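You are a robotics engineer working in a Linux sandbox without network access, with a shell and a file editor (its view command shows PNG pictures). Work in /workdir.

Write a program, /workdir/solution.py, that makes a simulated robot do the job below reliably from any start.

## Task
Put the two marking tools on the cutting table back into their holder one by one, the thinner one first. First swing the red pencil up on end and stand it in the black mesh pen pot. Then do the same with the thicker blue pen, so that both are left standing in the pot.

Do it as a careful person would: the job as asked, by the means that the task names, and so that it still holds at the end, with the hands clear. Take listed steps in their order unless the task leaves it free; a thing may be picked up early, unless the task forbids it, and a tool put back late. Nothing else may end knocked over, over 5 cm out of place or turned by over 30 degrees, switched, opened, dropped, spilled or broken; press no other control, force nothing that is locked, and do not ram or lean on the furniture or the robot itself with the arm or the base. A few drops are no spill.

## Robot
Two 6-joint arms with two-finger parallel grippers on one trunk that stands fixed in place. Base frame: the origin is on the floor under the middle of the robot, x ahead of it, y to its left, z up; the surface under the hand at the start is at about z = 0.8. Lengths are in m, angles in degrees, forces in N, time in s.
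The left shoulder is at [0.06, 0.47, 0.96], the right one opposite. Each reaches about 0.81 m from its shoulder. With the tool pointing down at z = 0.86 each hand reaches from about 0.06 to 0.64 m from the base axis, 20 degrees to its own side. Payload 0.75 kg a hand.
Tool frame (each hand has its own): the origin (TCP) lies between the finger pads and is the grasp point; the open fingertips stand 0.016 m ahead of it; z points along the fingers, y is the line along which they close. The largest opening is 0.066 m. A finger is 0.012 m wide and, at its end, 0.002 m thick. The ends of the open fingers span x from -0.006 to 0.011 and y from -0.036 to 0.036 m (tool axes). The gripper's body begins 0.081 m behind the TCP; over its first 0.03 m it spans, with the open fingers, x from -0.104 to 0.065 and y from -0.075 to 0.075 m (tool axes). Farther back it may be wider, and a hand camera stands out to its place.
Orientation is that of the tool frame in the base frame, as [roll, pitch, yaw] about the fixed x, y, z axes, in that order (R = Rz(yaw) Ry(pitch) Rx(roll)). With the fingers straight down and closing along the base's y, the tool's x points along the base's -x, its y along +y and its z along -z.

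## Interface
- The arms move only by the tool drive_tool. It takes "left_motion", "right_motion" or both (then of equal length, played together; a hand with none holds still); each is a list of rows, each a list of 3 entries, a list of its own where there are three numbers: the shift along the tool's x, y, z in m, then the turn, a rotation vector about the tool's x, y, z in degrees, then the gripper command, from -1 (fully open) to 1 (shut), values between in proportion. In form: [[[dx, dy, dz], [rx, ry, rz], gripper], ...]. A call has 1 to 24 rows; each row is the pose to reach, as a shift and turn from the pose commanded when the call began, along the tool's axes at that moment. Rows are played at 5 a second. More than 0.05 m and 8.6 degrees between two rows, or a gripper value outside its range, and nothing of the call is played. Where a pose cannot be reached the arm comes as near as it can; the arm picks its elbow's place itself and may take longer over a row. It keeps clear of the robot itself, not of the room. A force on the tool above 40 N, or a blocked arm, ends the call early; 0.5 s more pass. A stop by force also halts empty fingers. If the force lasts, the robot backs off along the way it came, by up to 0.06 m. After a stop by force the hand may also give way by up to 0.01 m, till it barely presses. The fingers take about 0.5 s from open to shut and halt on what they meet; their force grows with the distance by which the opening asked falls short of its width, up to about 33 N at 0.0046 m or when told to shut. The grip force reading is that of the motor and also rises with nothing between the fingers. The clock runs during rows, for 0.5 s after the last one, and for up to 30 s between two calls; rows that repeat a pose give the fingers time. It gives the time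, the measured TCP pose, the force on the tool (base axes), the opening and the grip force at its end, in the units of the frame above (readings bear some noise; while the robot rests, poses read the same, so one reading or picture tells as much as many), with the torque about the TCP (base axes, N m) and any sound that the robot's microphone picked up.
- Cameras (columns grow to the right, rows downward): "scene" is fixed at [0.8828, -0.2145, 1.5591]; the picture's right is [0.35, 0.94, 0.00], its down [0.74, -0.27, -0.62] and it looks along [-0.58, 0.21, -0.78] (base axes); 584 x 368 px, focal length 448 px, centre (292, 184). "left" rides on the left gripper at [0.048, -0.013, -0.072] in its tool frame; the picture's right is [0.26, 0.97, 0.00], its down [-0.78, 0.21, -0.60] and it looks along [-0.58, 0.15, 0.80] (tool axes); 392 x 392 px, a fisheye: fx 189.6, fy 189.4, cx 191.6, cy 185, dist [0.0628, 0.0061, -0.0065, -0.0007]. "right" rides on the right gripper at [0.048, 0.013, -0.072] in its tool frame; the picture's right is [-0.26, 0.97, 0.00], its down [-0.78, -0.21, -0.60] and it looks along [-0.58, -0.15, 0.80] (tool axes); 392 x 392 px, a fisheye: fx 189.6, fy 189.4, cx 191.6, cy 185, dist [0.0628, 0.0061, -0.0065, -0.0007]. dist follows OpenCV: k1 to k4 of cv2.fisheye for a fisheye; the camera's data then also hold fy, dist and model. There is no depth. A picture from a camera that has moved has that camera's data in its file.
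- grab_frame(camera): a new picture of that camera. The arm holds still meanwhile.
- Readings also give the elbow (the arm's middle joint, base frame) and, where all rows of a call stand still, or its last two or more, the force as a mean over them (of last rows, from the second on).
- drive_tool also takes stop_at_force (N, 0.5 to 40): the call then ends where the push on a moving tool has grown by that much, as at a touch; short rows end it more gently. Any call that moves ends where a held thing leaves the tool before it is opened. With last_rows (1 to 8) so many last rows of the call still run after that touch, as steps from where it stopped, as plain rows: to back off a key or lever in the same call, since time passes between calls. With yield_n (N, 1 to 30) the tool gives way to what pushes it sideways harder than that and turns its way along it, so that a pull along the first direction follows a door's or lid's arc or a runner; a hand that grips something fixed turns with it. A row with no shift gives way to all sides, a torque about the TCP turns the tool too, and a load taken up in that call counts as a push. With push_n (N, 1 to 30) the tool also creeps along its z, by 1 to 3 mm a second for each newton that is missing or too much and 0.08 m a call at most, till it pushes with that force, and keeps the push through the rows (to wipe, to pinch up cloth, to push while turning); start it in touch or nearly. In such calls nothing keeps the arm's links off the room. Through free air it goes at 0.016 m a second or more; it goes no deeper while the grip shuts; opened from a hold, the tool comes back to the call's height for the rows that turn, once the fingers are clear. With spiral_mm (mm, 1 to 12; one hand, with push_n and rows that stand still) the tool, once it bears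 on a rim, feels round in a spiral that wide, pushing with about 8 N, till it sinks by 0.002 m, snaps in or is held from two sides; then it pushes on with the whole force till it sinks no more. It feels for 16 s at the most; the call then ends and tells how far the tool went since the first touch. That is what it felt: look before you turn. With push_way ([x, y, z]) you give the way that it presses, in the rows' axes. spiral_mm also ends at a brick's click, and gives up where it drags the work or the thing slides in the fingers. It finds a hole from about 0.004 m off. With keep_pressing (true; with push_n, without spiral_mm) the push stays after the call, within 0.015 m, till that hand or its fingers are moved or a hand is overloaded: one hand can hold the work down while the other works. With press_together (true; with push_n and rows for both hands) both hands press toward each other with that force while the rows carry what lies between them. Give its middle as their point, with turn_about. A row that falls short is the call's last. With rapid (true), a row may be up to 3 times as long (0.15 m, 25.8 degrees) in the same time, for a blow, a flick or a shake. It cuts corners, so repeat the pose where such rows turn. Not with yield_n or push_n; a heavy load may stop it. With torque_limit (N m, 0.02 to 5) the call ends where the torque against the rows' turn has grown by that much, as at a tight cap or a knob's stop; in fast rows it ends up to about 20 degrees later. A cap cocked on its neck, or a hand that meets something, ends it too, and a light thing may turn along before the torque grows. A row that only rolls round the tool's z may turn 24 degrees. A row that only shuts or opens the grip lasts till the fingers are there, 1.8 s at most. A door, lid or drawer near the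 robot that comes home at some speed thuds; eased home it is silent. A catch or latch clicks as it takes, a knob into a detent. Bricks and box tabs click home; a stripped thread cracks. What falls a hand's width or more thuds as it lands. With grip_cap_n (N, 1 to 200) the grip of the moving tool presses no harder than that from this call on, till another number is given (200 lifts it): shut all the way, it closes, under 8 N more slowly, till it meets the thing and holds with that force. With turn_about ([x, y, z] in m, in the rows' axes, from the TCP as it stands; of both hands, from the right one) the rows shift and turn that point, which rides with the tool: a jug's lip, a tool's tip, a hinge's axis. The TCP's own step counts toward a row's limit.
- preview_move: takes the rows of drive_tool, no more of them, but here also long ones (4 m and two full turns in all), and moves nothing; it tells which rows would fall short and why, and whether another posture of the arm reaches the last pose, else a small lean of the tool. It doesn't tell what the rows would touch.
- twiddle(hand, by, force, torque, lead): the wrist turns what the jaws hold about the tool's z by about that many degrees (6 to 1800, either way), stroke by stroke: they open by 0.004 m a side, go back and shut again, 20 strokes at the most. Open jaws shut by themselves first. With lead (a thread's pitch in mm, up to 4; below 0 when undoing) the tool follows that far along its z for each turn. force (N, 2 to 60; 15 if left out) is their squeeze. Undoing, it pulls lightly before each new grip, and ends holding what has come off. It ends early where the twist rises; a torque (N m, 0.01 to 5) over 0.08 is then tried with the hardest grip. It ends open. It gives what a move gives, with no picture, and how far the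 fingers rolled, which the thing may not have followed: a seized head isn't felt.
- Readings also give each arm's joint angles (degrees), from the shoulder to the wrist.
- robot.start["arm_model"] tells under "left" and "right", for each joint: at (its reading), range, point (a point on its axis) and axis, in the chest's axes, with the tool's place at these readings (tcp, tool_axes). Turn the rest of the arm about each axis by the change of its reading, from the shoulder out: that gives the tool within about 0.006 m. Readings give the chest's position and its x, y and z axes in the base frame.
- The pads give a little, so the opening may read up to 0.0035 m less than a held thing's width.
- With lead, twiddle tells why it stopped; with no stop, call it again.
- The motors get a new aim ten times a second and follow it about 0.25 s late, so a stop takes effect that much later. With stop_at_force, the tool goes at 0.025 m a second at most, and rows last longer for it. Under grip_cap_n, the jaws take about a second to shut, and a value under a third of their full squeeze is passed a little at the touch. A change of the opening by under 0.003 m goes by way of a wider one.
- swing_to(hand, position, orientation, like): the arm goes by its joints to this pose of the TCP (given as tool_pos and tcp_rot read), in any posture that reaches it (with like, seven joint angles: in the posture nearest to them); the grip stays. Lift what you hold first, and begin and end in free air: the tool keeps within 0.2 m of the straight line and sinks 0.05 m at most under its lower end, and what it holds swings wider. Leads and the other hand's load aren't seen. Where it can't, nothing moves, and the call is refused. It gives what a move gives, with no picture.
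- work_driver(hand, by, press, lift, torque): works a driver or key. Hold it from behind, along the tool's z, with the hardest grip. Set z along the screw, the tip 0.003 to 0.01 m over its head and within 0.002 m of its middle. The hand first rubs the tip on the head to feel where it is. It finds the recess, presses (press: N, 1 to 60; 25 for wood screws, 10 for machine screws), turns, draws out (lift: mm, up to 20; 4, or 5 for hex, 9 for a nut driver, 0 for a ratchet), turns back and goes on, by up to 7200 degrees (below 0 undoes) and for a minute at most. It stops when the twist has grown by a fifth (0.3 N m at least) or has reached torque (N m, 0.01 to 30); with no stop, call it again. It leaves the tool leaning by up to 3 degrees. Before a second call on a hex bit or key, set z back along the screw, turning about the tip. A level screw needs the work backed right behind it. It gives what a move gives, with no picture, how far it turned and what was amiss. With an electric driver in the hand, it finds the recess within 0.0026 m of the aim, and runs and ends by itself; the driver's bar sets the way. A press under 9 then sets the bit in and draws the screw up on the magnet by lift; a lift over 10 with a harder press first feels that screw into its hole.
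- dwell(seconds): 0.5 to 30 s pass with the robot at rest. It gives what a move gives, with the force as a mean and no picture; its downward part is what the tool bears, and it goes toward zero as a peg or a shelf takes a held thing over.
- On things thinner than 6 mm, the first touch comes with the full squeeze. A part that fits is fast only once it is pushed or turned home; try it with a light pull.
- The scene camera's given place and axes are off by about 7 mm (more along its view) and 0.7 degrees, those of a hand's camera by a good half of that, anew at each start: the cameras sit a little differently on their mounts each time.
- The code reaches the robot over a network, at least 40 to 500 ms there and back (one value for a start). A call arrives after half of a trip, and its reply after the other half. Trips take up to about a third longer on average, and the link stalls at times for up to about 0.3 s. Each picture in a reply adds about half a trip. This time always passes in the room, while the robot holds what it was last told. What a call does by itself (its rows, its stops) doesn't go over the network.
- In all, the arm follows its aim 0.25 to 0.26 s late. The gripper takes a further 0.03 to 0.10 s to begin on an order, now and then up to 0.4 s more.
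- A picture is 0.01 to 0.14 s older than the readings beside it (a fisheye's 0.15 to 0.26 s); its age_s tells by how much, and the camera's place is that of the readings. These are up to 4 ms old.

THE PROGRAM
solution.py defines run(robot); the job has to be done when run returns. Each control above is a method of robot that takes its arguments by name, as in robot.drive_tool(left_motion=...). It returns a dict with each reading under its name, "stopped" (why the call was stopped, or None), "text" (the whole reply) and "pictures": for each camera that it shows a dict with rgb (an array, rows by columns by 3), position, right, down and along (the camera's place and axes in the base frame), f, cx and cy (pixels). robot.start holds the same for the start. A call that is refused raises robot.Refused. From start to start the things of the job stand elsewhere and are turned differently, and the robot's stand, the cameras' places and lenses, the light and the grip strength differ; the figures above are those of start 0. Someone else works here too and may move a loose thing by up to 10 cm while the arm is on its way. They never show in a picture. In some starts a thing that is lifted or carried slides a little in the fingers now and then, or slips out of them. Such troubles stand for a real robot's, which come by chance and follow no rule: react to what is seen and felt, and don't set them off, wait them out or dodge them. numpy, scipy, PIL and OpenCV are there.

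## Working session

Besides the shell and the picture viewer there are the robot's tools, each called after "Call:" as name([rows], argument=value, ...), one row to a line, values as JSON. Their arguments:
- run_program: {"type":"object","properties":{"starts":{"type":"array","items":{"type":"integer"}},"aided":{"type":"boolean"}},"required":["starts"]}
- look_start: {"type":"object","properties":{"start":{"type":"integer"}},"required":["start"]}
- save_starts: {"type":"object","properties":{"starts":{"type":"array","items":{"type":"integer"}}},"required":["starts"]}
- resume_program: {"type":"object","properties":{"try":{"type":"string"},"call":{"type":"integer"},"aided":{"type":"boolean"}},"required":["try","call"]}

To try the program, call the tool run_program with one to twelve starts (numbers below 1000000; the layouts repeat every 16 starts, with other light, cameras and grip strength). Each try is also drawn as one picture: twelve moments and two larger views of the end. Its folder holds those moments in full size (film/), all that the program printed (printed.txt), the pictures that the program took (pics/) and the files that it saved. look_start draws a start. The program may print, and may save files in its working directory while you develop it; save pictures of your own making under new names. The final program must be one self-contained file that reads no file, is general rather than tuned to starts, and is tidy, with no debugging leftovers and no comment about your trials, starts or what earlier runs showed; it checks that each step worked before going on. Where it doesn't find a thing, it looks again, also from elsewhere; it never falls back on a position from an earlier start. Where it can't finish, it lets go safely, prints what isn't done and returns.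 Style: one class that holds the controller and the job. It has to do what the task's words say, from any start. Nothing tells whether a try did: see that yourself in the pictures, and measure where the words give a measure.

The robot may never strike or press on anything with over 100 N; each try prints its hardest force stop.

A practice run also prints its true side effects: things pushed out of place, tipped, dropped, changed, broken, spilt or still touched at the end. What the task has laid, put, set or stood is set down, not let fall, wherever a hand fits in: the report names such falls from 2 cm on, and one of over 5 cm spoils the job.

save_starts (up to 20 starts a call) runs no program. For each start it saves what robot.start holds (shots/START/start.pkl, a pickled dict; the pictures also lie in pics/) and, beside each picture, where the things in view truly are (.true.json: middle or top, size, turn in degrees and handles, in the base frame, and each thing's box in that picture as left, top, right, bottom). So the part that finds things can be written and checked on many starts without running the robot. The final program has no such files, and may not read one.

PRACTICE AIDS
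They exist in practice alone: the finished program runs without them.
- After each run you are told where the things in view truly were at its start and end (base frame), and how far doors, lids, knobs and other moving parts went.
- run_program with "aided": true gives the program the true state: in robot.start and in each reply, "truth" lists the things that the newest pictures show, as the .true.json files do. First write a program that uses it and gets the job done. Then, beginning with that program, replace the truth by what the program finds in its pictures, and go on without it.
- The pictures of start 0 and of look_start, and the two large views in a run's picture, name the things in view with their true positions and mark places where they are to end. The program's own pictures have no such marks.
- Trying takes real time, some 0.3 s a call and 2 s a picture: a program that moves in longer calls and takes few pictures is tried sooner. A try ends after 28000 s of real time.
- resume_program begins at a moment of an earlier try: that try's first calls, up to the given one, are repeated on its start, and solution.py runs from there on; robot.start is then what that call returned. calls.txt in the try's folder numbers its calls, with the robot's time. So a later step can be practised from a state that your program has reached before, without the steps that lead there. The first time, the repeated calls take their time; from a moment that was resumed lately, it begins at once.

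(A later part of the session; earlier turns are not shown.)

```bash
cd /workdir && wc -l dev/p*.py && cat dev/build.sh
```

```text
   95 dev/p1_head.py
  212 dev/p2_motion.py
  211 dev/p3_plan.py
  249 dev/p4_vision.py
  240 dev/p5_job.py
 1007 total
#!/bin/bash
cd /workdir && cat dev/p1_head.py dev/p2_motion.py dev/p3_plan.py dev/p4_vision.py dev/p5_job.py > solution.py
[ "$1" = trace ] && cat dev/trace.py >> solution.py
python -m py_compile solution.py && wc -l solution.py
```

```bash
cd /workdir && cat dev/p1_head.py dev/p2_motion.py dev/p3_plan.py
```

```text
"""Stand the red pencil, then the blue pen, in the mesh pen pot.

Each tool is pinched near one end, swung upright and lowered to the pot's floor,
while the other hand's camera and the scene camera watch it.
Lengths are in metres and angles in degrees, in the base frame unless said otherwise.
"""
import itertools
from types import SimpleNamespace

import cv2
import numpy as np
from scipy import ndimage
from scipy.optimize import least_squares
from scipy.spatial.transform import Rotation

UP = np.array([0.0, 0.0, 1.0])
HANDS = ("left", "right")
OTHER = {"left": "right", "right": "left"}

TABLE_Z = 0.8
TABLE_MIDDLE = np.array([0.48, 0.0, TABLE_Z])
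POT_RADIUS = 0.04
POT_BORE = 0.037
POT_FLOOR_Z = 0.804
POT_RIM_Z = 0.898
POT_RINGS = (0.806, 0.896)
ENTRY_Z = POT_RIM_Z + 0.022
PLATFORM_X, PLATFORM_Z = 0.2, 0.845

FULL_OPENING = 0.066
PICK_OPENING = 0.036
NARROW_OPENING = 0.018
RELEASE_OPENING = 0.032
FINGERTIP = 0.016
HOVERS = (0.13, 0.05, 0.022)
ATTEMPTS = 10

# Joint angles, from the shoulder to the wrist.
REST = np.array([15.0, -25.0, 100.0, 0.0, 85.0, 15.0])
WRIST_DOWN = np.array([0.0, 0.0, 0.0, 0.0, 60.0, 0.0])

# barrel: where the coloured part begins and ends, from the middle toward the point;
# channel: its colour; spare: what stands out beyond the fingers when it is held.
PENCIL = SimpleNamespace(name="pencil", length=0.172, radius=0.004, barrel=(-0.066, 0.066),
                         channel=0, spare=0.04)
PEN = SimpleNamespace(name="pen", length=0.142, radius=0.005, barrel=(-0.063, 0.021),
                      channel=2, spare=0.025)


def unit(v):
    v = np.asarray(v, float)
    return v / np.maximum(np.linalg.norm(v, axis=-1, keepdims=True), 1e-12)


def heading(angle):
    return np.array([np.cos(np.radians(angle)), np.sin(np.radians(angle)), 0.0])


def bearing(v):
    return np.degrees(np.arctan2(v[1], v[0]))


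def between(a, b):
    return abs((a - b + 180) % 360 - 180)


def at_height(p, z):
    return np.array([p[0], p[1], z])


def apart(a, b):
    """Level distance between two points."""
    return np.hypot(a[0] - b[0], a[1] - b[1])


def turn(rotvec):
    return cv2.Rodrigues(np.radians(np.asarray(rotvec, float)))[0]


def turn_vector(matrix):
    return Rotation.from_matrix(matrix).as_rotvec(degrees=True)


def triad(first, second):
    """Orthonormal columns: along `first`, toward `second`, and across both."""
    a = unit(first)
    b = unit(second - (second @ a) * a)
    return np.stack([a, b, np.cross(a, b)], axis=1)


def gaps(points, others):
    """Distance from each of `points` to the nearest of `others`."""
    return np.linalg.norm(points[:, None] - others[None], axis=2).min(axis=1)


class PenPotJob:
    """Drives both arms, reads the cameras and does the job.

    A step that did not work raises RuntimeError; the tool is then looked for afresh.
    """

    def __init__(self, robot):
        self.robot = robot
        self.state = robot.start
        self.arms = {hand: self.read_arm(hand) for hand in HANDS}
        self.pot = None
        self.clutter = np.empty((0, 3))
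        self.standing = {}
        self.away = None
        self.grip = None

    # ------------------------------------------------------------------ kinematics

    def read_arm(self, hand):
        model = self.state["arm_model"][hand]
        points = np.array(model["point"])
        limits = np.delete(np.array(model["range"], float), 2, axis=0)
        upper = points[3] - points[1]
        pos, rot = self.pose(hand)
        return SimpleNamespace(
            shoulder=points[1] + self.state["chest position"],
            sign=np.sign(model["axis"][0][2]),
            upper=np.linalg.norm(upper),
            crank=np.degrees(np.arctan2(np.hypot(*upper[:2]), upper[2])) - model["at"][1],
            fore=np.linalg.norm(points[5] - points[3]),
            tool=np.linalg.norm(model["tcp"] - points[5]),
            low=limits[:, 0], high=limits[:, 1],
            lens=rot.T @ (self.state["pictures"][hand]["position"] - pos),
            aim=None, way=np.zeros(6), opening=FULL_OPENING)

    def forward(self, hand, q):
        arm = self.arms[hand]
        base = turn(UP * arm.sign * q[0])
        fore = base @ turn([0, q[1] + q[2], 0])
        rot = fore @ turn(UP * arm.sign * q[3]) @ turn([0, q[4], 0]) @ turn(UP * arm.sign * q[5])
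        elbow = arm.shoulder + arm.upper * (base @ turn([0, q[1] + arm.crank, 0]))[:, 2]
        return elbow + arm.fore * fore[:, 2] + arm.tool * rot[:, 2], rot

    def spare_reach(self, hand, pos, rot):
        arm = self.arms[hand]
        return arm.upper + arm.fore - np.linalg.norm(pos - arm.tool * rot[:, 2] - arm.shoulder)

    def inverse(self, hand, pos, rot, near):
        """The joint angles for a pose that lie nearest to `near`, or None."""
        arm = self.arms[hand]
        wrist = pos - arm.tool * rot[:, 2] - arm.shoulder
        a, b, c = arm.upper, arm.fore, np.linalg.norm(wrist)
        if not 0.1 < c < a + b - 0.002:
            return None
        slope = np.degrees(np.arccos(wrist[2] / c))
        shoulder = slope - np.degrees(np.arccos((a * a + c * c - b * b) / (2 * a * c))) - arm.crank
        pitch = slope + np.degrees(np.arccos((b * b + c * c - a * a) / (2 * b * c)))
        w = (turn(UP * bearing(wrist)) @ turn([0, pitch, 0])).T @ rot
        bend = np.degrees(np.arccos(np.clip(w[2, 2], -1, 1)))
        options = [np.array([arm.sign * bearing(wrist), shoulder, pitch - shoulder,
                             arm.sign * bearing(k * w[:2, 2]), k * bend,
                             arm.sign * bearing([-k * w[2, 0], k * w[2, 1]])]) for k in (1, -1)]
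        q = min(options, key=lambda option: np.abs(option - near)[3:5] @ [1, 3])
        return q if self.joint_margin(hand, q) > 0 else None

    def joint_margin(self, hand, q):
        return min((q - self.arms[hand].low).min(), (self.arms[hand].high - q).min())

    def within_reach(self, hand, pos, rot):
        """`pos`, drawn level toward the shoulder until the arm reaches it easily."""
        for _ in range(40):
            if self.spare_reach(hand, pos, rot) > 0.012:
                break
            inward = self.arms[hand].shoulder - pos + self.arms[hand].tool * rot[:, 2]
            pos = pos + 0.005 * unit(at_height(inward, 0))
        return pos

    def joints(self, hand):
        return np.delete(np.array(self.state[hand + "_joint angles"], float), 2)

    def pose(self, hand):
        rot = Rotation.from_euler("xyz", self.state[hand + "_tcp_rot"], degrees=True)
        return np.array(self.state[hand + "_tool_pos"], float), rot.as_matrix()

    # ---------------------------------------------------------------------- motion

    def lead(self, hand, q):
        """How far each joint's command has to lead it, against weight and friction."""
        arm = self.arms[hand]
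        pos, rot = self.forward(hand, q)
        lever = np.hypot(*(pos - arm.tool * rot[:, 2] - arm.shoulder)[:2])
        weight = np.array([0, -3.1 * lever, -0.6, 0, -0.3, 0])
        friction = np.array([0.2, 2.1 * lever, 0.4, 0.1, 0.1, 0.1])
        return weight + friction * arm.way

    def anchor(self, hand):
        """Command the pose the arm is in, so that the pose that rows start from is known."""
        arm = self.arms[hand]
        q = self.joints(hand)
        arm.way = np.zeros(6)
        pos, rot = arm.aim = self.forward(hand, q + self.lead(hand, q))
        angles = Rotation.from_matrix(rot).as_euler("xyz", degrees=True)
        try:
            self.state = self.robot.swing_to(hand=hand, position=pos.tolist(),
                                             orientation=angles.tolist(),
                                             like=np.insert(q, 2, 0).tolist())
        except self.robot.Refused:
            pass

    def play(self, hand, poses):
        """Command the tool through `poses` and let it come to rest at the last."""
        arm = self.arms[hand]
        steps = [arm.aim]
        for pos, rot in poses:
            start, start_rot = steps[-1]
            twist = turn_vector(start_rot.T @ rot)
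            count = int(max(np.linalg.norm(pos - start) / 0.045, np.linalg.norm(twist) / 8.2)) + 1
            steps += [(start + (pos - start) * k / count, start_rot @ turn(twist * k / count))
                      for k in range(1, count + 1)]
        steps.append(steps[-1])
        grip = 1 - 2 * arm.opening / FULL_OPENING
        for first in range(1, len(steps), 20):
            start, start_rot = arm.aim
            chunk = steps[first:first + 20]
            rows = [[(start_rot.T @ (pos - start)).tolist(),
                     turn_vector(start_rot.T @ rot).tolist(), grip] for pos, rot in chunk]
            self.state = self.robot.drive_tool(**{hand + "_motion": rows})
            arm.aim = chunk[-1]
            stopped = self.state["stopped"]
            if stopped:
                self.anchor(hand)
                raise RuntimeError(f"the {hand} arm was stopped: {stopped}")

    def follow(self, hand, path, trim):
        """Run through a joint path; `trim` is the share of the present error that is made up."""
        arm = self.arms[hand]
        last = self.joints(hand)
        pos, rot = self.forward(hand, last + self.lead(hand, last))
        shift = trim * (arm.aim[0] - pos)
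        twist = turn(trim * turn_vector(arm.aim[1] @ rot.T))
        poses = []
        for q in path:
            arm.way = np.clip(arm.way + (q - last) / 0.12, -1, 1)
            pos, rot = self.forward(hand, q + self.lead(hand, q))
            poses.append((pos + shift, twist @ rot))
            last = q
        self.play(hand, poses)

    def joint_path(self, hand, start, goal, stride=0.025):
        poses = [self.forward(hand, q) for q in np.linspace(start, goal, 9)]
        rate = max(max(np.linalg.norm(b[0] - a[0]) / stride,
                       np.linalg.norm(turn_vector(a[1].T @ b[1])) / 7.5)
                   for a, b in zip(poses, poses[1:]))
        count = int(max(8 * rate, np.abs(goal - start).max() / 8)) + 1
        return np.linspace(start, goal, count + 1)[1:]

    def move(self, hand, pos, rot, stride=0.02, trim=1.0):
        """Go to a pose in a straight line, `stride` a row."""
        start, start_rot = self.pose(hand)
        twist = turn_vector(start_rot.T @ rot)
        count = int(max(np.linalg.norm(pos - start) / stride, np.linalg.norm(twist) / 6)) + 1
        path = [self.joints(hand)]
        for share in np.linspace(0, 1, count + 1)[1:]:
            q = self.inverse(hand, start + share * (pos - start),
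                             start_rot @ turn(share * twist), path[-1])
            if q is None:
                raise RuntimeError(f"the {hand} arm cannot reach {pos.round(3)}")
            path.append(q)
        self.follow(hand, path[1:], trim)

    def settle(self, hand, pos, rot, within=0.003, stride=0.02):
        """Move, then make up for what the soft joints fell short by."""
        for _ in range(5):
            self.move(hand, pos, rot, stride)
            if np.linalg.norm(self.pose(hand)[0] - pos) < within:
                break

    def rise(self, hand, height):
        """Lift the tool straight up, if it is below that height."""
        pos, rot = self.pose(hand)
        if pos[2] < height - 0.01:
            self.move(hand, self.within_reach(hand, at_height(pos, height), rot), rot, trim=0)

    def set_fingers(self, hand, opening):
        arm = self.arms[hand]
        arm.opening = opening
        self.play(hand, [arm.aim] * 2)

    def touch_table(self, hand):
        """Sink in small steps until the fingertips stay behind, then take the pressure off."""
        arm = self.arms[hand]
        step, behind = 0.0025, 0.0
        for _ in range(24):
            before = self.tip_height(hand)
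            self.play(hand, [(arm.aim[0] - step * UP, arm.aim[1])])
            behind = max(0.0, behind + 0.8 * step - (before - self.tip_height(hand)))
            if self.tip_height(hand) > 0.014:
                behind = 0.0
            if behind > 0.003:
                self.play(hand, [(arm.aim[0] + (behind + 0.001) * UP, arm.aim[1])])
                return
            if self.state[hand + "_force"][2] > 25:
                break
        raise RuntimeError("the fingertips did not come to rest on the table")

    def tip_height(self, hand):
        pos, rot = self.pose(hand)
        return pos[2] + FINGERTIP * rot[2, 2] - TABLE_Z


    def holds(self, hand):
        return self.arms[hand].opening == 0 and self.state[hand + "_opening"] > 0.003
    # -------------------------------------------------------------------- planning

    @staticmethod
    def hand_shape(opening):
        """Points on the fingers and on the gripper's body, in the tool frame."""
        fingers = [(x, side * (opening / 2 + y), FINGERTIP - back)
                   for back in np.linspace(0, 0.066, 7) for side in (1, -1)
                   for x in (-0.006 - 0.25 * back, 0.009 + 0.3 * back)
                   for y in (0, 0.003 + 0.4 * back)]
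        boxes = [((-0.04, 0.04), (-0.076, 0.076), (-0.111, -0.075)),
                 ((-0.105, -0.04), (-0.025, 0.025), (-0.15, -0.083)),
                 ((0.035, 0.065), (-0.03, 0.03), (-0.1, -0.06)),
                 ((-0.035, 0.035), (-0.035, 0.035), (-0.24, -0.11))]
        body = [point for box in boxes for point in itertools.product(
            *[np.linspace(a, b, int((b - a) / 0.03) + 2) for a, b in box])]
        return np.array(fingers), np.array(body)

    def clearance(self, points):
        """Least distance from the robot's platform, the pot, the tools in it and other things."""
        solids = [np.stack([points[:, 0] - PLATFORM_X, points[:, 2] - PLATFORM_Z])]
        if self.pot is not None:
            solids.append(np.stack([apart(points.T, self.pot) - POT_RADIUS, points[:, 2] - POT_RIM_Z]))
        least = min((np.linalg.norm(np.maximum(out, 0), axis=0)
                     + np.minimum(out.max(axis=0), 0)).min() for out in solids)
        things = np.vstack([self.clutter] + [self.pot + tool for tool in self.standing.values()])
        things = things[np.all((things > points.min(axis=0) - 0.05)
                               & (things < points.max(axis=0) + 0.05), axis=1)]
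        return min(least, gaps(points, things).min() - 0.004) if len(things) else least

    @staticmethod
    def upright(axis, azimuth, up=UP):
        """The hand's axes with the held `axis` against `up` and the fingers toward `azimuth`."""
        return triad(-up, heading(azimuth)) @ triad(axis, UP).T

    @staticmethod
    def pinch_pose(item, place, grip):
        """The pose with the fingertips on the table, either side of the tool near its top end."""
        foot_way = unit(at_height(place.axis, 0))
        foot_way = foot_way * np.sign(foot_way @ grip.foot_way)
        rot = turn(foot_way * grip.roll) @ triad(foot_way, -UP) @ triad(grip.axis, UP).T
        pinch = at_height(place.centre, TABLE_Z + item.radius)
        pinch = pinch - (item.length / 2 - item.spare) * foot_way
        return pinch - rot @ grip.pinch, rot

    def posture_cost(self, hand, pos, rot, near):
        """Joint angles for a pose, and how awkward they are."""
        q = self.inverse(hand, pos, rot, near)
        if q is None:
            return None, np.inf
        return q, (max(0, 1 - self.spare_reach(hand, pos, rot) / 0.025) ** 2 * 6
                   + max(0, 1 - self.joint_margin(hand, q) / 20) ** 2 * 6
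                   + max(0, 1 - abs(q[4]) / 22) ** 2 * 6)

    def stands(self, item):
        """Ways to stand the tool in the pot, taken from the pot's place, the best first.

        It should lean away from the hand that comes next and keep off the wall and the tool inside.
        """
        middle = (POT_FLOOR_Z + POT_RIM_Z) / 2
        heights = np.linspace(POT_FLOOR_Z, POT_RIM_Z, 20) - middle
        spots = [(middle - TABLE_Z) * UP]
        if self.standing:
            spots += [spots[0] + radius * heading(angle)
                      for radius in (0.012, 0.019) for angle in range(0, 360, 15)]
        leans = ((10, 0),) if self.standing else ((20, 0), (10, 1.5))
        found = []
        for way, (lean, cost) in [(0, (0, 3))] + list(itertools.product(range(0, 360, 20), leans)):
            slope = UP + np.tan(np.radians(lean)) * heading(way)
            if self.away is not None:
                cost += 4 * max(0, (between(way, self.away) if lean else 110) / 45 - 1) ** 2
            rooms = []
            for spot in spots:
                shaft = spot + np.vstack([np.outer(heights, slope), np.outer(heights, UP)])
                room = POT_BORE - np.hypot(*shaft[:, :2].T).max()
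                for other in self.standing.values():
                    room = min(room, gaps(shaft, other).min() - PENCIL.radius)
                rooms.append(room - item.radius)
            kept = []
            for index in np.argsort(rooms)[::-1]:
                spot = spots[index]
                if len(kept) < 2 and all(np.linalg.norm(spot - k) > 0.02 for k in kept):
                    kept.append(spot)
                    found.append(SimpleNamespace(
                        spot=spot, foot=spot + heights[0] * slope, up=unit(slope), way=way, lean=lean,
                        cost=cost + 12 * max(0, 1 - rooms[index] / 0.014) ** 2))
        return sorted(found, key=lambda stand: stand.cost)

    def plan_insertion(self, grip, stands, near, least=np.inf):
        """The best of `stands` and the way for the hand to face, or None if none costs under `least`."""
        hand = grip.hand
        fingers, body = self.hand_shape(RELEASE_OPENING)
        radial = bearing(self.pot - self.arms[hand].shoulder)
        best = None
        for stand, swerve in itertools.product(stands, (20, -20, 30, -30, 10, -10, 40, -40, 0, 50, -50)):
            azimuth = radial + swerve
            cost = stand.cost + (swerve / 50) ** 2
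            if stand.lean:
                cost += max(0, between(stand.way, azimuth) / 45 - 0.5) ** 2
            if cost >= least:
                continue
            rot = self.upright(grip.axis, azimuth)
            high = at_height(self.pot + stand.spot, ENTRY_Z) - rot @ grip.foot
            q, high_cost = self.posture_cost(hand, high, rot, near)
            if q is None:
                continue
            rot = self.upright(grip.axis, azimuth, stand.up)
            low = self.pot + stand.foot - rot @ grip.foot
            q_low, low_cost = self.posture_cost(hand, low, rot, q)
            if q_low is None:
                continue
            cost += high_cost + low_cost + 3 * (q[4] * near[4] < 0)
            cost += np.abs(q - q_low).max() / 60 + np.abs(q - near)[3:].sum() / 300
            if cost >= least:
                continue
            body_low = low + body @ rot.T
            cost += 10 * max(0, 1 - (body_low[:, 2].min() - TABLE_Z) / 0.045) ** 2
            cost += 15 * max(0, 1 - self.clearance(body_low) / 0.03) ** 2
            cost += 15 * max(0, 1 - self.clearance(low + fingers @ rot.T) / 0.016) ** 2
            if cost < least:
                least = cost
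                best = SimpleNamespace(cost=cost, stand=stand, azimuth=azimuth, joints=q)
        return best

    def plan_grips(self, item, place):
        """All ways to pinch the tool that keep the hand clear, the easiest first."""
        fingers, body = self.hand_shape(PICK_OPENING)
        grips = []
        for hand, end, side, tilt, roll in itertools.product(
                HANDS, (1, -1), (1, -1), (0, 10, 20, 30), (0, 10, -10, 20, -20)):
            sine, cosine = np.sin(np.radians(tilt)), np.cos(np.radians(tilt))
            grip = SimpleNamespace(
                hand=hand, foot_way=end * place.axis, roll=roll, drift=np.zeros(3),
                axis=np.array([side * cosine, 0, sine]),
                pinch=np.array([0, 0, FINGERTIP - (item.radius - 0.006 * sine) / cosine]))
            pos, rot = self.pinch_pose(item, place, grip)
            grip.joints, cost = self.posture_cost(hand, pos, rot, WRIST_DOWN)
            if grip.joints is None:
                continue
            points = pos + np.vstack([fingers, body]) @ rot.T
            room = min(self.clearance(np.vstack([points, points + 0.04 * UP, points + 0.08 * UP])),
                       (pos + body @ rot.T)[:, 2].min() - TABLE_Z - 0.01)
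            if room < 0.006:
                continue
            grip.cost = (cost + 12 * max(0, 1 - room / 0.035) ** 2 + abs(roll) / 8
                         + ((tilt - 20) / 20) ** 2 + 2.0 * (side < 0))
            grip.foot = grip.pinch + (item.length - item.spare) * grip.axis
            grips.append(grip)
        return sorted(grips, key=lambda grip: grip.cost)

    def plan_transfer(self, item, place):
        """The best grip from which the same hand can stand the tool in the pot, or None."""
        stands = self.stands(item)
        best, least = None, 35.0
        for grip in self.plan_grips(item, place)[:40]:
            insertion = self.plan_insertion(grip, stands, grip.joints, least - grip.cost)
            if insertion:
                best, least = grip, grip.cost + insertion.cost
        return best

    def hand_points(self, hand):
        pos, rot = self.pose(hand)
        return pos + np.vstack(self.hand_shape(self.arms[hand].opening)) @ rot.T

    def path_is_clear(self, hand, path, load):
        shape = np.vstack([*self.hand_shape(self.arms[hand].opening), load])
        other = self.hand_points(OTHER[hand])
        for q in path:
            pos, rot = self.forward(hand, q)
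            points = pos + shape @ rot.T
            if (self.clearance(points) < 0.02 or points[:, 2].min() < TABLE_Z + 0.06
                    or gaps(points, other).min() < 0.05):
                return False
        return True

    def swing(self, hand, pos, rot, near, load=np.empty((0, 3)), tentative=False):
        """Go by the joints to a pose, rising first and coming from above where that is needed."""
        here, here_rot = self.pose(hand)
        for before, after in sorted(itertools.product((0, 0.05, 0.1, 0.15), repeat=2), key=sum):
            raised = self.within_reach(hand, here + before * UP, here_rot)
            start = self.inverse(hand, raised, here_rot, self.joints(hand))
            goal = self.inverse(hand, self.within_reach(hand, pos + after * UP, rot), rot, near)
            if start is None or goal is None:
                continue
            if not self.path_is_clear(hand, self.joint_path(hand, start, goal), load):
                continue
            if before:
                self.move(hand, raised, here_rot, trim=0)
            self.follow(hand, self.joint_path(hand, self.joints(hand), goal), trim=0)
            if after:
                self.move(hand, self.within_reach(hand, pos, rot), rot)
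            return True
        if tentative:
            return False
        raise RuntimeError(f"the {hand} arm has no clear way to {pos.round(2)}")

    def rest(self, hand):
        """Draw the hand back, out of the other's way and out of the pictures."""
        if np.abs(self.joints(hand) - REST).max() > 8:
            self.swing(hand, *self.forward(hand, REST), REST)

    def point_camera(self, hand, target, distance, dip, azimuths):
        """Look down by `dip` at `target`, toward the first of `azimuths` that the arm can take."""
        arm = self.arms[hand]
        arm.opening = FULL_OPENING
        ahead = triad([0.02, 0, FINGERTIP] - arm.lens, np.array([-1.0, 0, 0]))
        for azimuth in azimuths:
            sight = np.cos(np.radians(dip)) * heading(azimuth) - np.sin(np.radians(dip)) * UP
            rot = triad(sight, UP) @ ahead.T
            if self.swing(hand, target - distance * sight - rot @ arm.lens, rot, WRIST_DOWN, tentative=True):
                return
        raise RuntimeError(f"the {hand} camera cannot be turned to {target.round(2)}")
```

```bash
cd /workdir && cat dev/p4_vision.py
```

```text
    # ---------------------------------------------------------------------- vision

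    def look(self, camera):
        return self.view_of(self.robot.grab_frame(camera=camera)["pictures"][camera])

    @staticmethod
    def view_of(picture):
        """A picture's camera, and its colours as logarithms with the table's cast taken out."""
        rgb = cv2.GaussianBlur(picture["rgb"].astype(np.float32), (0, 0), 0.6)
        logs = np.log(rgb + 12)
        shade = logs.mean(axis=2)
        bright = (shade > np.percentile(shade, 70)) & (rgb.max(axis=2) < 250)
        cast = np.median((logs - shade[..., None])[bright], axis=0) if bright.any() else 0
        return SimpleNamespace(
            position=np.array(picture["position"], float), dist=picture.get("dist"),
            axes=np.array([picture["right"], picture["down"], picture["along"]], float),
            focus=np.array([picture["f"], picture.get("fy", picture["f"])]),
            centre=np.array([picture["cx"], picture["cy"]]), logs=logs - cast, shade=shade)

    @staticmethod
    def project(view, points):
        local = (points - view.position) @ view.axes.T
        if view.dist is None:
            return view.centre + view.focus * local[..., :2] / np.maximum(local[..., 2:], 1e-3)
        angle = np.arctan2(np.linalg.norm(local[..., :2], axis=-1, keepdims=True), local[..., 2:])
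        bent = angle * np.polyval([*view.dist[::-1], 1], np.minimum(angle, 1.4) ** 2)
        return view.centre + view.focus * bent * unit(local[..., :2])

    def sample(self, view, image, points):
        """What `image` shows at a two-dimensional array of points; zero outside it."""
        pixels = self.project(view, points).astype(np.float32)
        return cv2.remap(image, pixels, None, cv2.INTER_LINEAR)

    @staticmethod
    def grid(centre, along, across, length, width, step):
        rows, columns = (np.arange(-round(size / step), round(size / step) + 1) * step
                         for size in (length, width))
        return centre + rows[:, None, None] * along + columns[None, :, None] * across

    @staticmethod
    def tint(view, item):
        """By how much the tool's own colour outshines the other two."""
        others = np.delete(view.logs, item.channel, axis=2).max(axis=2)
        return np.maximum(view.logs[..., item.channel] - others, 0)

    @staticmethod
    def ridge(image, flank):
        """By how much each value tops both that lie `flank` columns beside it."""
        wide = np.pad(image, ((0, 0), (flank, flank)), mode="edge")
        return image - np.maximum(wide[:, :-2 * flank], wide[:, 2 * flank:])

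    def find_barrel(self, view, item, centre, along, across, reach, swerve, least):
        """The two ends of the coloured barrel, as seen on a plane through `centre`, or None.

        It is sought within `reach` of the centre and `swerve` of the direction `along`;
        the share `least` of its length has to show.
        """
        step, clear = 0.002, 0.2
        length = item.barrel[1] - item.barrel[0]
        tint = self.tint(view, item)
        size = reach + length / 2
        flat = self.sample(view, tint, self.grid(centre, along, across, size, size, step))
        middle, rim = len(flat) // 2, round(length / 2 / step)
        found = []
        for angle in np.arange(-swerve, swerve + 1, 3.0):
            spin = cv2.getRotationMatrix2D((middle, middle), angle, 1)
            ridge = np.clip(self.ridge(cv2.warpAffine(flat, spin, flat.shape), 5) / clear, -1, 1)
            score = cv2.blur(ridge, (1, 2 * rim + 1))[rim:-rim, rim:-rim]
            _, share, _, (column, row) = cv2.minMaxLoc(score)
            found.append((share, angle, (row + rim - middle) * step, (column + rim - middle) * step))
        share, angle, ahead, aside = max(found)
        if share < least:
            return None
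        cosine, sine = np.cos(np.radians(angle)), np.sin(np.radians(angle))
        along, across = cosine * along - sine * across, cosine * across + sine * along
        centre = centre + ahead * along + aside * across
        return self.trace_barrel(view, tint, centre, along, across, length)

    def trace_barrel(self, view, tint, centre, along, across, length):
        """Follow a barrel that is roughly known to its middle line and its ends."""
        offsets = np.arange(-7, 8) / 1000
        for _ in range(3):
            points = self.grid(centre, along, across, length, 0.018, 0.001)
            ridge = self.ridge(self.sample(view, tint, points), 10)[:, 11:-11]
            places = (points[:, 0] - centre) @ along
            profile = ridge[:, 4:-4].max(axis=1)
            level = np.percentile(profile[np.abs(places) < length / 2], 60)
            total = np.cumsum(np.minimum(profile, level) - 0.35 * level)
            last = np.argmax(total - np.minimum.accumulate(total))
            first = np.argmin(total[:last + 1])
            if last - first < 20:
                return None
            weights = np.maximum(ridge[first:last] - 0.4 * level, 1e-6)
            mass = weights.sum(axis=1)
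            line = np.polyfit(places[first:last], weights @ offsets / mass, 1, w=np.sqrt(mass))
            ends = [centre + s * along + np.polyval(line, s) * across for s in places[[first, last]]]
            centre, along = (ends[0] + ends[1]) / 2, unit(ends[1] - ends[0])
            across = unit(across - (across @ along) * along)
        return np.array(ends)

    def find_lying(self, view, item, before=None, pinch=None):
        """Where the tool lies: its middle and the way its point faces, or None.

        A close look starts from the place seen `before` and goes by the end nearest the `pinch`.
        """
        centre, reach, least = (before.centre, 0.14, 0.55) if before else (TABLE_MIDDLE, 0.42, 0.75)
        ends = self.find_barrel(view, item, at_height(centre, TABLE_Z + item.radius),
                                heading(0), heading(90), reach, 90, least)
        if ends is None:
            return None
        axis = unit(ends[1] - ends[0])
        # The pen's black grip adjoins the barrel on the side of its point.
        strips = (self.grid(end + 0.017 * way, way, np.cross(UP, way), 0.012, 0.01, 0.002)
                  for end, way in zip(ends, (-axis, axis)))
        back, front = (self.ridge(-self.sample(view, view.shade, strip), 5)[:, 5].mean()
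                       for strip in strips)
        if front - back + (0.3 * before.axis @ axis if before else 0) < 0:
            ends, axis = ends[::-1], -axis
        middles = ends - np.outer(item.barrel, axis)
        centre = middles[np.argmin(apart(ends.T, pinch))] if before else middles.mean(axis=0)
        return SimpleNamespace(centre=centre, axis=axis)

    def find_brush(self, view):
        """Points on the wooden things that lie on the table."""
        points = self.grid(TABLE_MIDDLE + 0.03 * UP, heading(0), heading(90), 0.22, 0.52, 0.004)
        red, green, blue = np.moveaxis(self.sample(view, view.logs, points), 2, 0)
        wood = ndimage.binary_opening(np.minimum(red - green, green - blue) > 0.15, np.ones((5, 5)))
        top = points[::2, ::2][wood[::2, ::2]]
        return np.vstack([top, top - 0.02 * UP])

    def ring_scores(self, view, centre, reach, hollow):
        """Level places round `centre`, and how well a dark ring of the pot's size fits at each."""
        step, margin, clear = 0.002, 26, 0.4
        points = self.grid(centre, heading(0), heading(90), *[reach + margin * step] * 2, step)
        flat = self.sample(view, view.shade, points)
        size = len(flat) - 2 * margin
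        contrasts = []
        for angle in range(0, 360, 9):
            corners = [np.round(margin + radius / step * heading(angle)).astype(int)
                       for radius in (POT_RADIUS - 0.01, POT_RADIUS - 0.001, POT_RADIUS + 0.008)]
            inside, ring, outside = (flat[i:i + size, j:j + size] for i, j, _ in corners)
            around = np.minimum(outside, inside + 0.1) if hollow else outside
            contrasts.append(np.clip((around - ring) / clear, -1, 1) * (ring > 0))
        score = cv2.GaussianBlur(np.mean(contrasts, axis=0), (0, 0), 1)
        return points[margin:-margin, margin:-margin], score

    def find_pot(self, view, anywhere=False):
        """Where the middles of the pot's base and rim seem to be, or None."""
        centre, reach = (TABLE_MIDDLE, 0.35) if anywhere else (self.pot, 0.14)
        bases, base_score = self.ring_scores(view, at_height(centre, POT_RINGS[0]), reach, False)
        rims, rim_score = self.ring_scores(view, at_height(centre, POT_RINGS[1]), reach, True)
        score = base_score + ndimage.maximum_filter(rim_score, 13)
        base = np.unravel_index(score.argmax(), score.shape)
        over_base = np.abs(bases - bases[base]).max(axis=2) < 0.013
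        rim = np.unravel_index(np.where(over_base, rim_score, -1).argmax(), score.shape)
        if base_score[base] < 0.72:
            return None
        if rim_score[rim] > 0.15:
            return np.array([bases[base], rims[rim]])
        if self.pot is not None and apart(bases[base], self.pot) < 0.04:
            return np.array([bases[base], rims[base]])
        return None

    def align(self, view, rings):
        """The view with its camera nudged so that the `rings` it sees fall on the pot."""
        pixels = self.project(view, rings)
        model = np.array([at_height(self.pot, z) for z in POT_RINGS])

        def nudged(x):
            return SimpleNamespace(**{**vars(view), "position": view.position + x[:3],
                                      "axes": view.axes @ turn(x[3:])})

        def misfit(x):
            return np.r_[(self.project(nudged(x), model) - pixels).ravel(), x[:3] / 0.015, x[3:] / 3]

        return nudged(least_squares(misfit, np.zeros(6), x_scale="jac").x)

    def views_of_pot(self, views):
        """Those of the views that show the pot, aligned on it; a pot that was moved is followed."""
        seen = [(view, rings) for view in views if (rings := self.find_pot(view)) is not None]
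        if seen:
            middle = np.mean([rings[0] for _, rings in seen], axis=0)
            if apart(middle, self.pot) > 0.028:
                self.pot = at_height(middle, TABLE_Z)
        return [self.align(view, rings) for view, rings in seen]

    def find_held(self, view, item, grip):
        """The eye and its sight lines to the upper and lower end of the held barrel, or None."""
        down = self.pose(grip.hand)[1] @ grip.axis
        middle = self.foot(grip) - (grip.bare + np.ptp(item.barrel) / 2) * down
        across = unit(np.cross(down, middle - view.position))
        ends = self.find_barrel(view, item, middle, down, across, 0.08, 51, 0.5)
        return None if ends is None else (view.position, unit(ends - view.position))

    def fit_held(self, grip, sightings):
        """Work out how the tool sits in the fingers and how far the hand is from its readings.

        Tells whether the sightings agree; only then is `grip` brought up to date.
        """
        pos, rot = self.pose(grip.hand)
        pivots = np.array([[0, 1, 0], np.cross(grip.axis, [0, 1, 0])])
        leeway = np.array([0.016, 0.016, 0.004, 12, 2.5, 0.006])

        def held(x):
            axis = turn(x[3:5] @ pivots) @ grip.axis
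            foot = grip.pinch + (np.linalg.norm(grip.foot - grip.pinch) + x[5]) * axis
            return grip.drift + x[:3], axis, foot

        def misfit(x):
            drift, axis, foot = held(x * leeway)
            end = pos + drift + rot @ (foot - grip.bare * axis)
            errors = [x]
            for eye, rays in sightings:
                across = unit(np.cross(rays, rot @ axis))
                errors += [across @ (end - eye) / 0.002,
                           [np.cross(rays[1], across[1]) @ (end - eye) / 0.005]]
            return np.concatenate(errors)

        fit = least_squares(misfit, np.zeros(6))
        if fit.cost < 18:
            grip.drift, grip.axis, grip.foot = held(fit.x * leeway)
        return fit.cost < 18

    def foot(self, grip):
        """Where the held tool's lower end is."""
        pos, rot = self.pose(grip.hand)
        return pos + grip.drift + rot @ grip.foot

    def find_standing(self, views, item):
        """Points along the tool, from the pot's place, if two views show it standing there."""
        if len(views) < 2:
            return None
        spots = self.grid(0 * UP, heading(0), heading(90), 0.035, 0.035, 0.005).reshape(-1, 3)
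        spots = spots[np.linalg.norm(spots, axis=1) < POT_BORE - 0.002]
        feet = np.repeat(spots, len(spots), axis=0) + (POT_FLOOR_Z - TABLE_Z) * UP
        ups = unit(np.tile(spots, (len(spots), 1)) + (POT_RIM_Z - TABLE_Z) * UP - feet)
        heights = np.linspace(0.02, item.length - 0.015, 14)[:, None]
        points = self.pot + feet[:, None] + heights * ups[:, None]
        scores = []
        for view in views:
            tint = self.tint(view, item)
            flank = 0.01 * unit(np.cross(ups[:, None], points - view.position))
            on, left, right = (self.sample(view, tint, points + k * flank) for k in (0, 1, -1))
            scores.append(np.clip((on - np.maximum(left, right)) / 0.4, -0.25, 1).mean(axis=1))
        best = np.argmax(np.sum(scores, axis=0) - ups[:, 2])
        if sorted(score[best] for score in scores)[-2] < 0.3:
            return None
        return feet[best] + np.outer(np.linspace(0, item.length, 40), ups[best])
```

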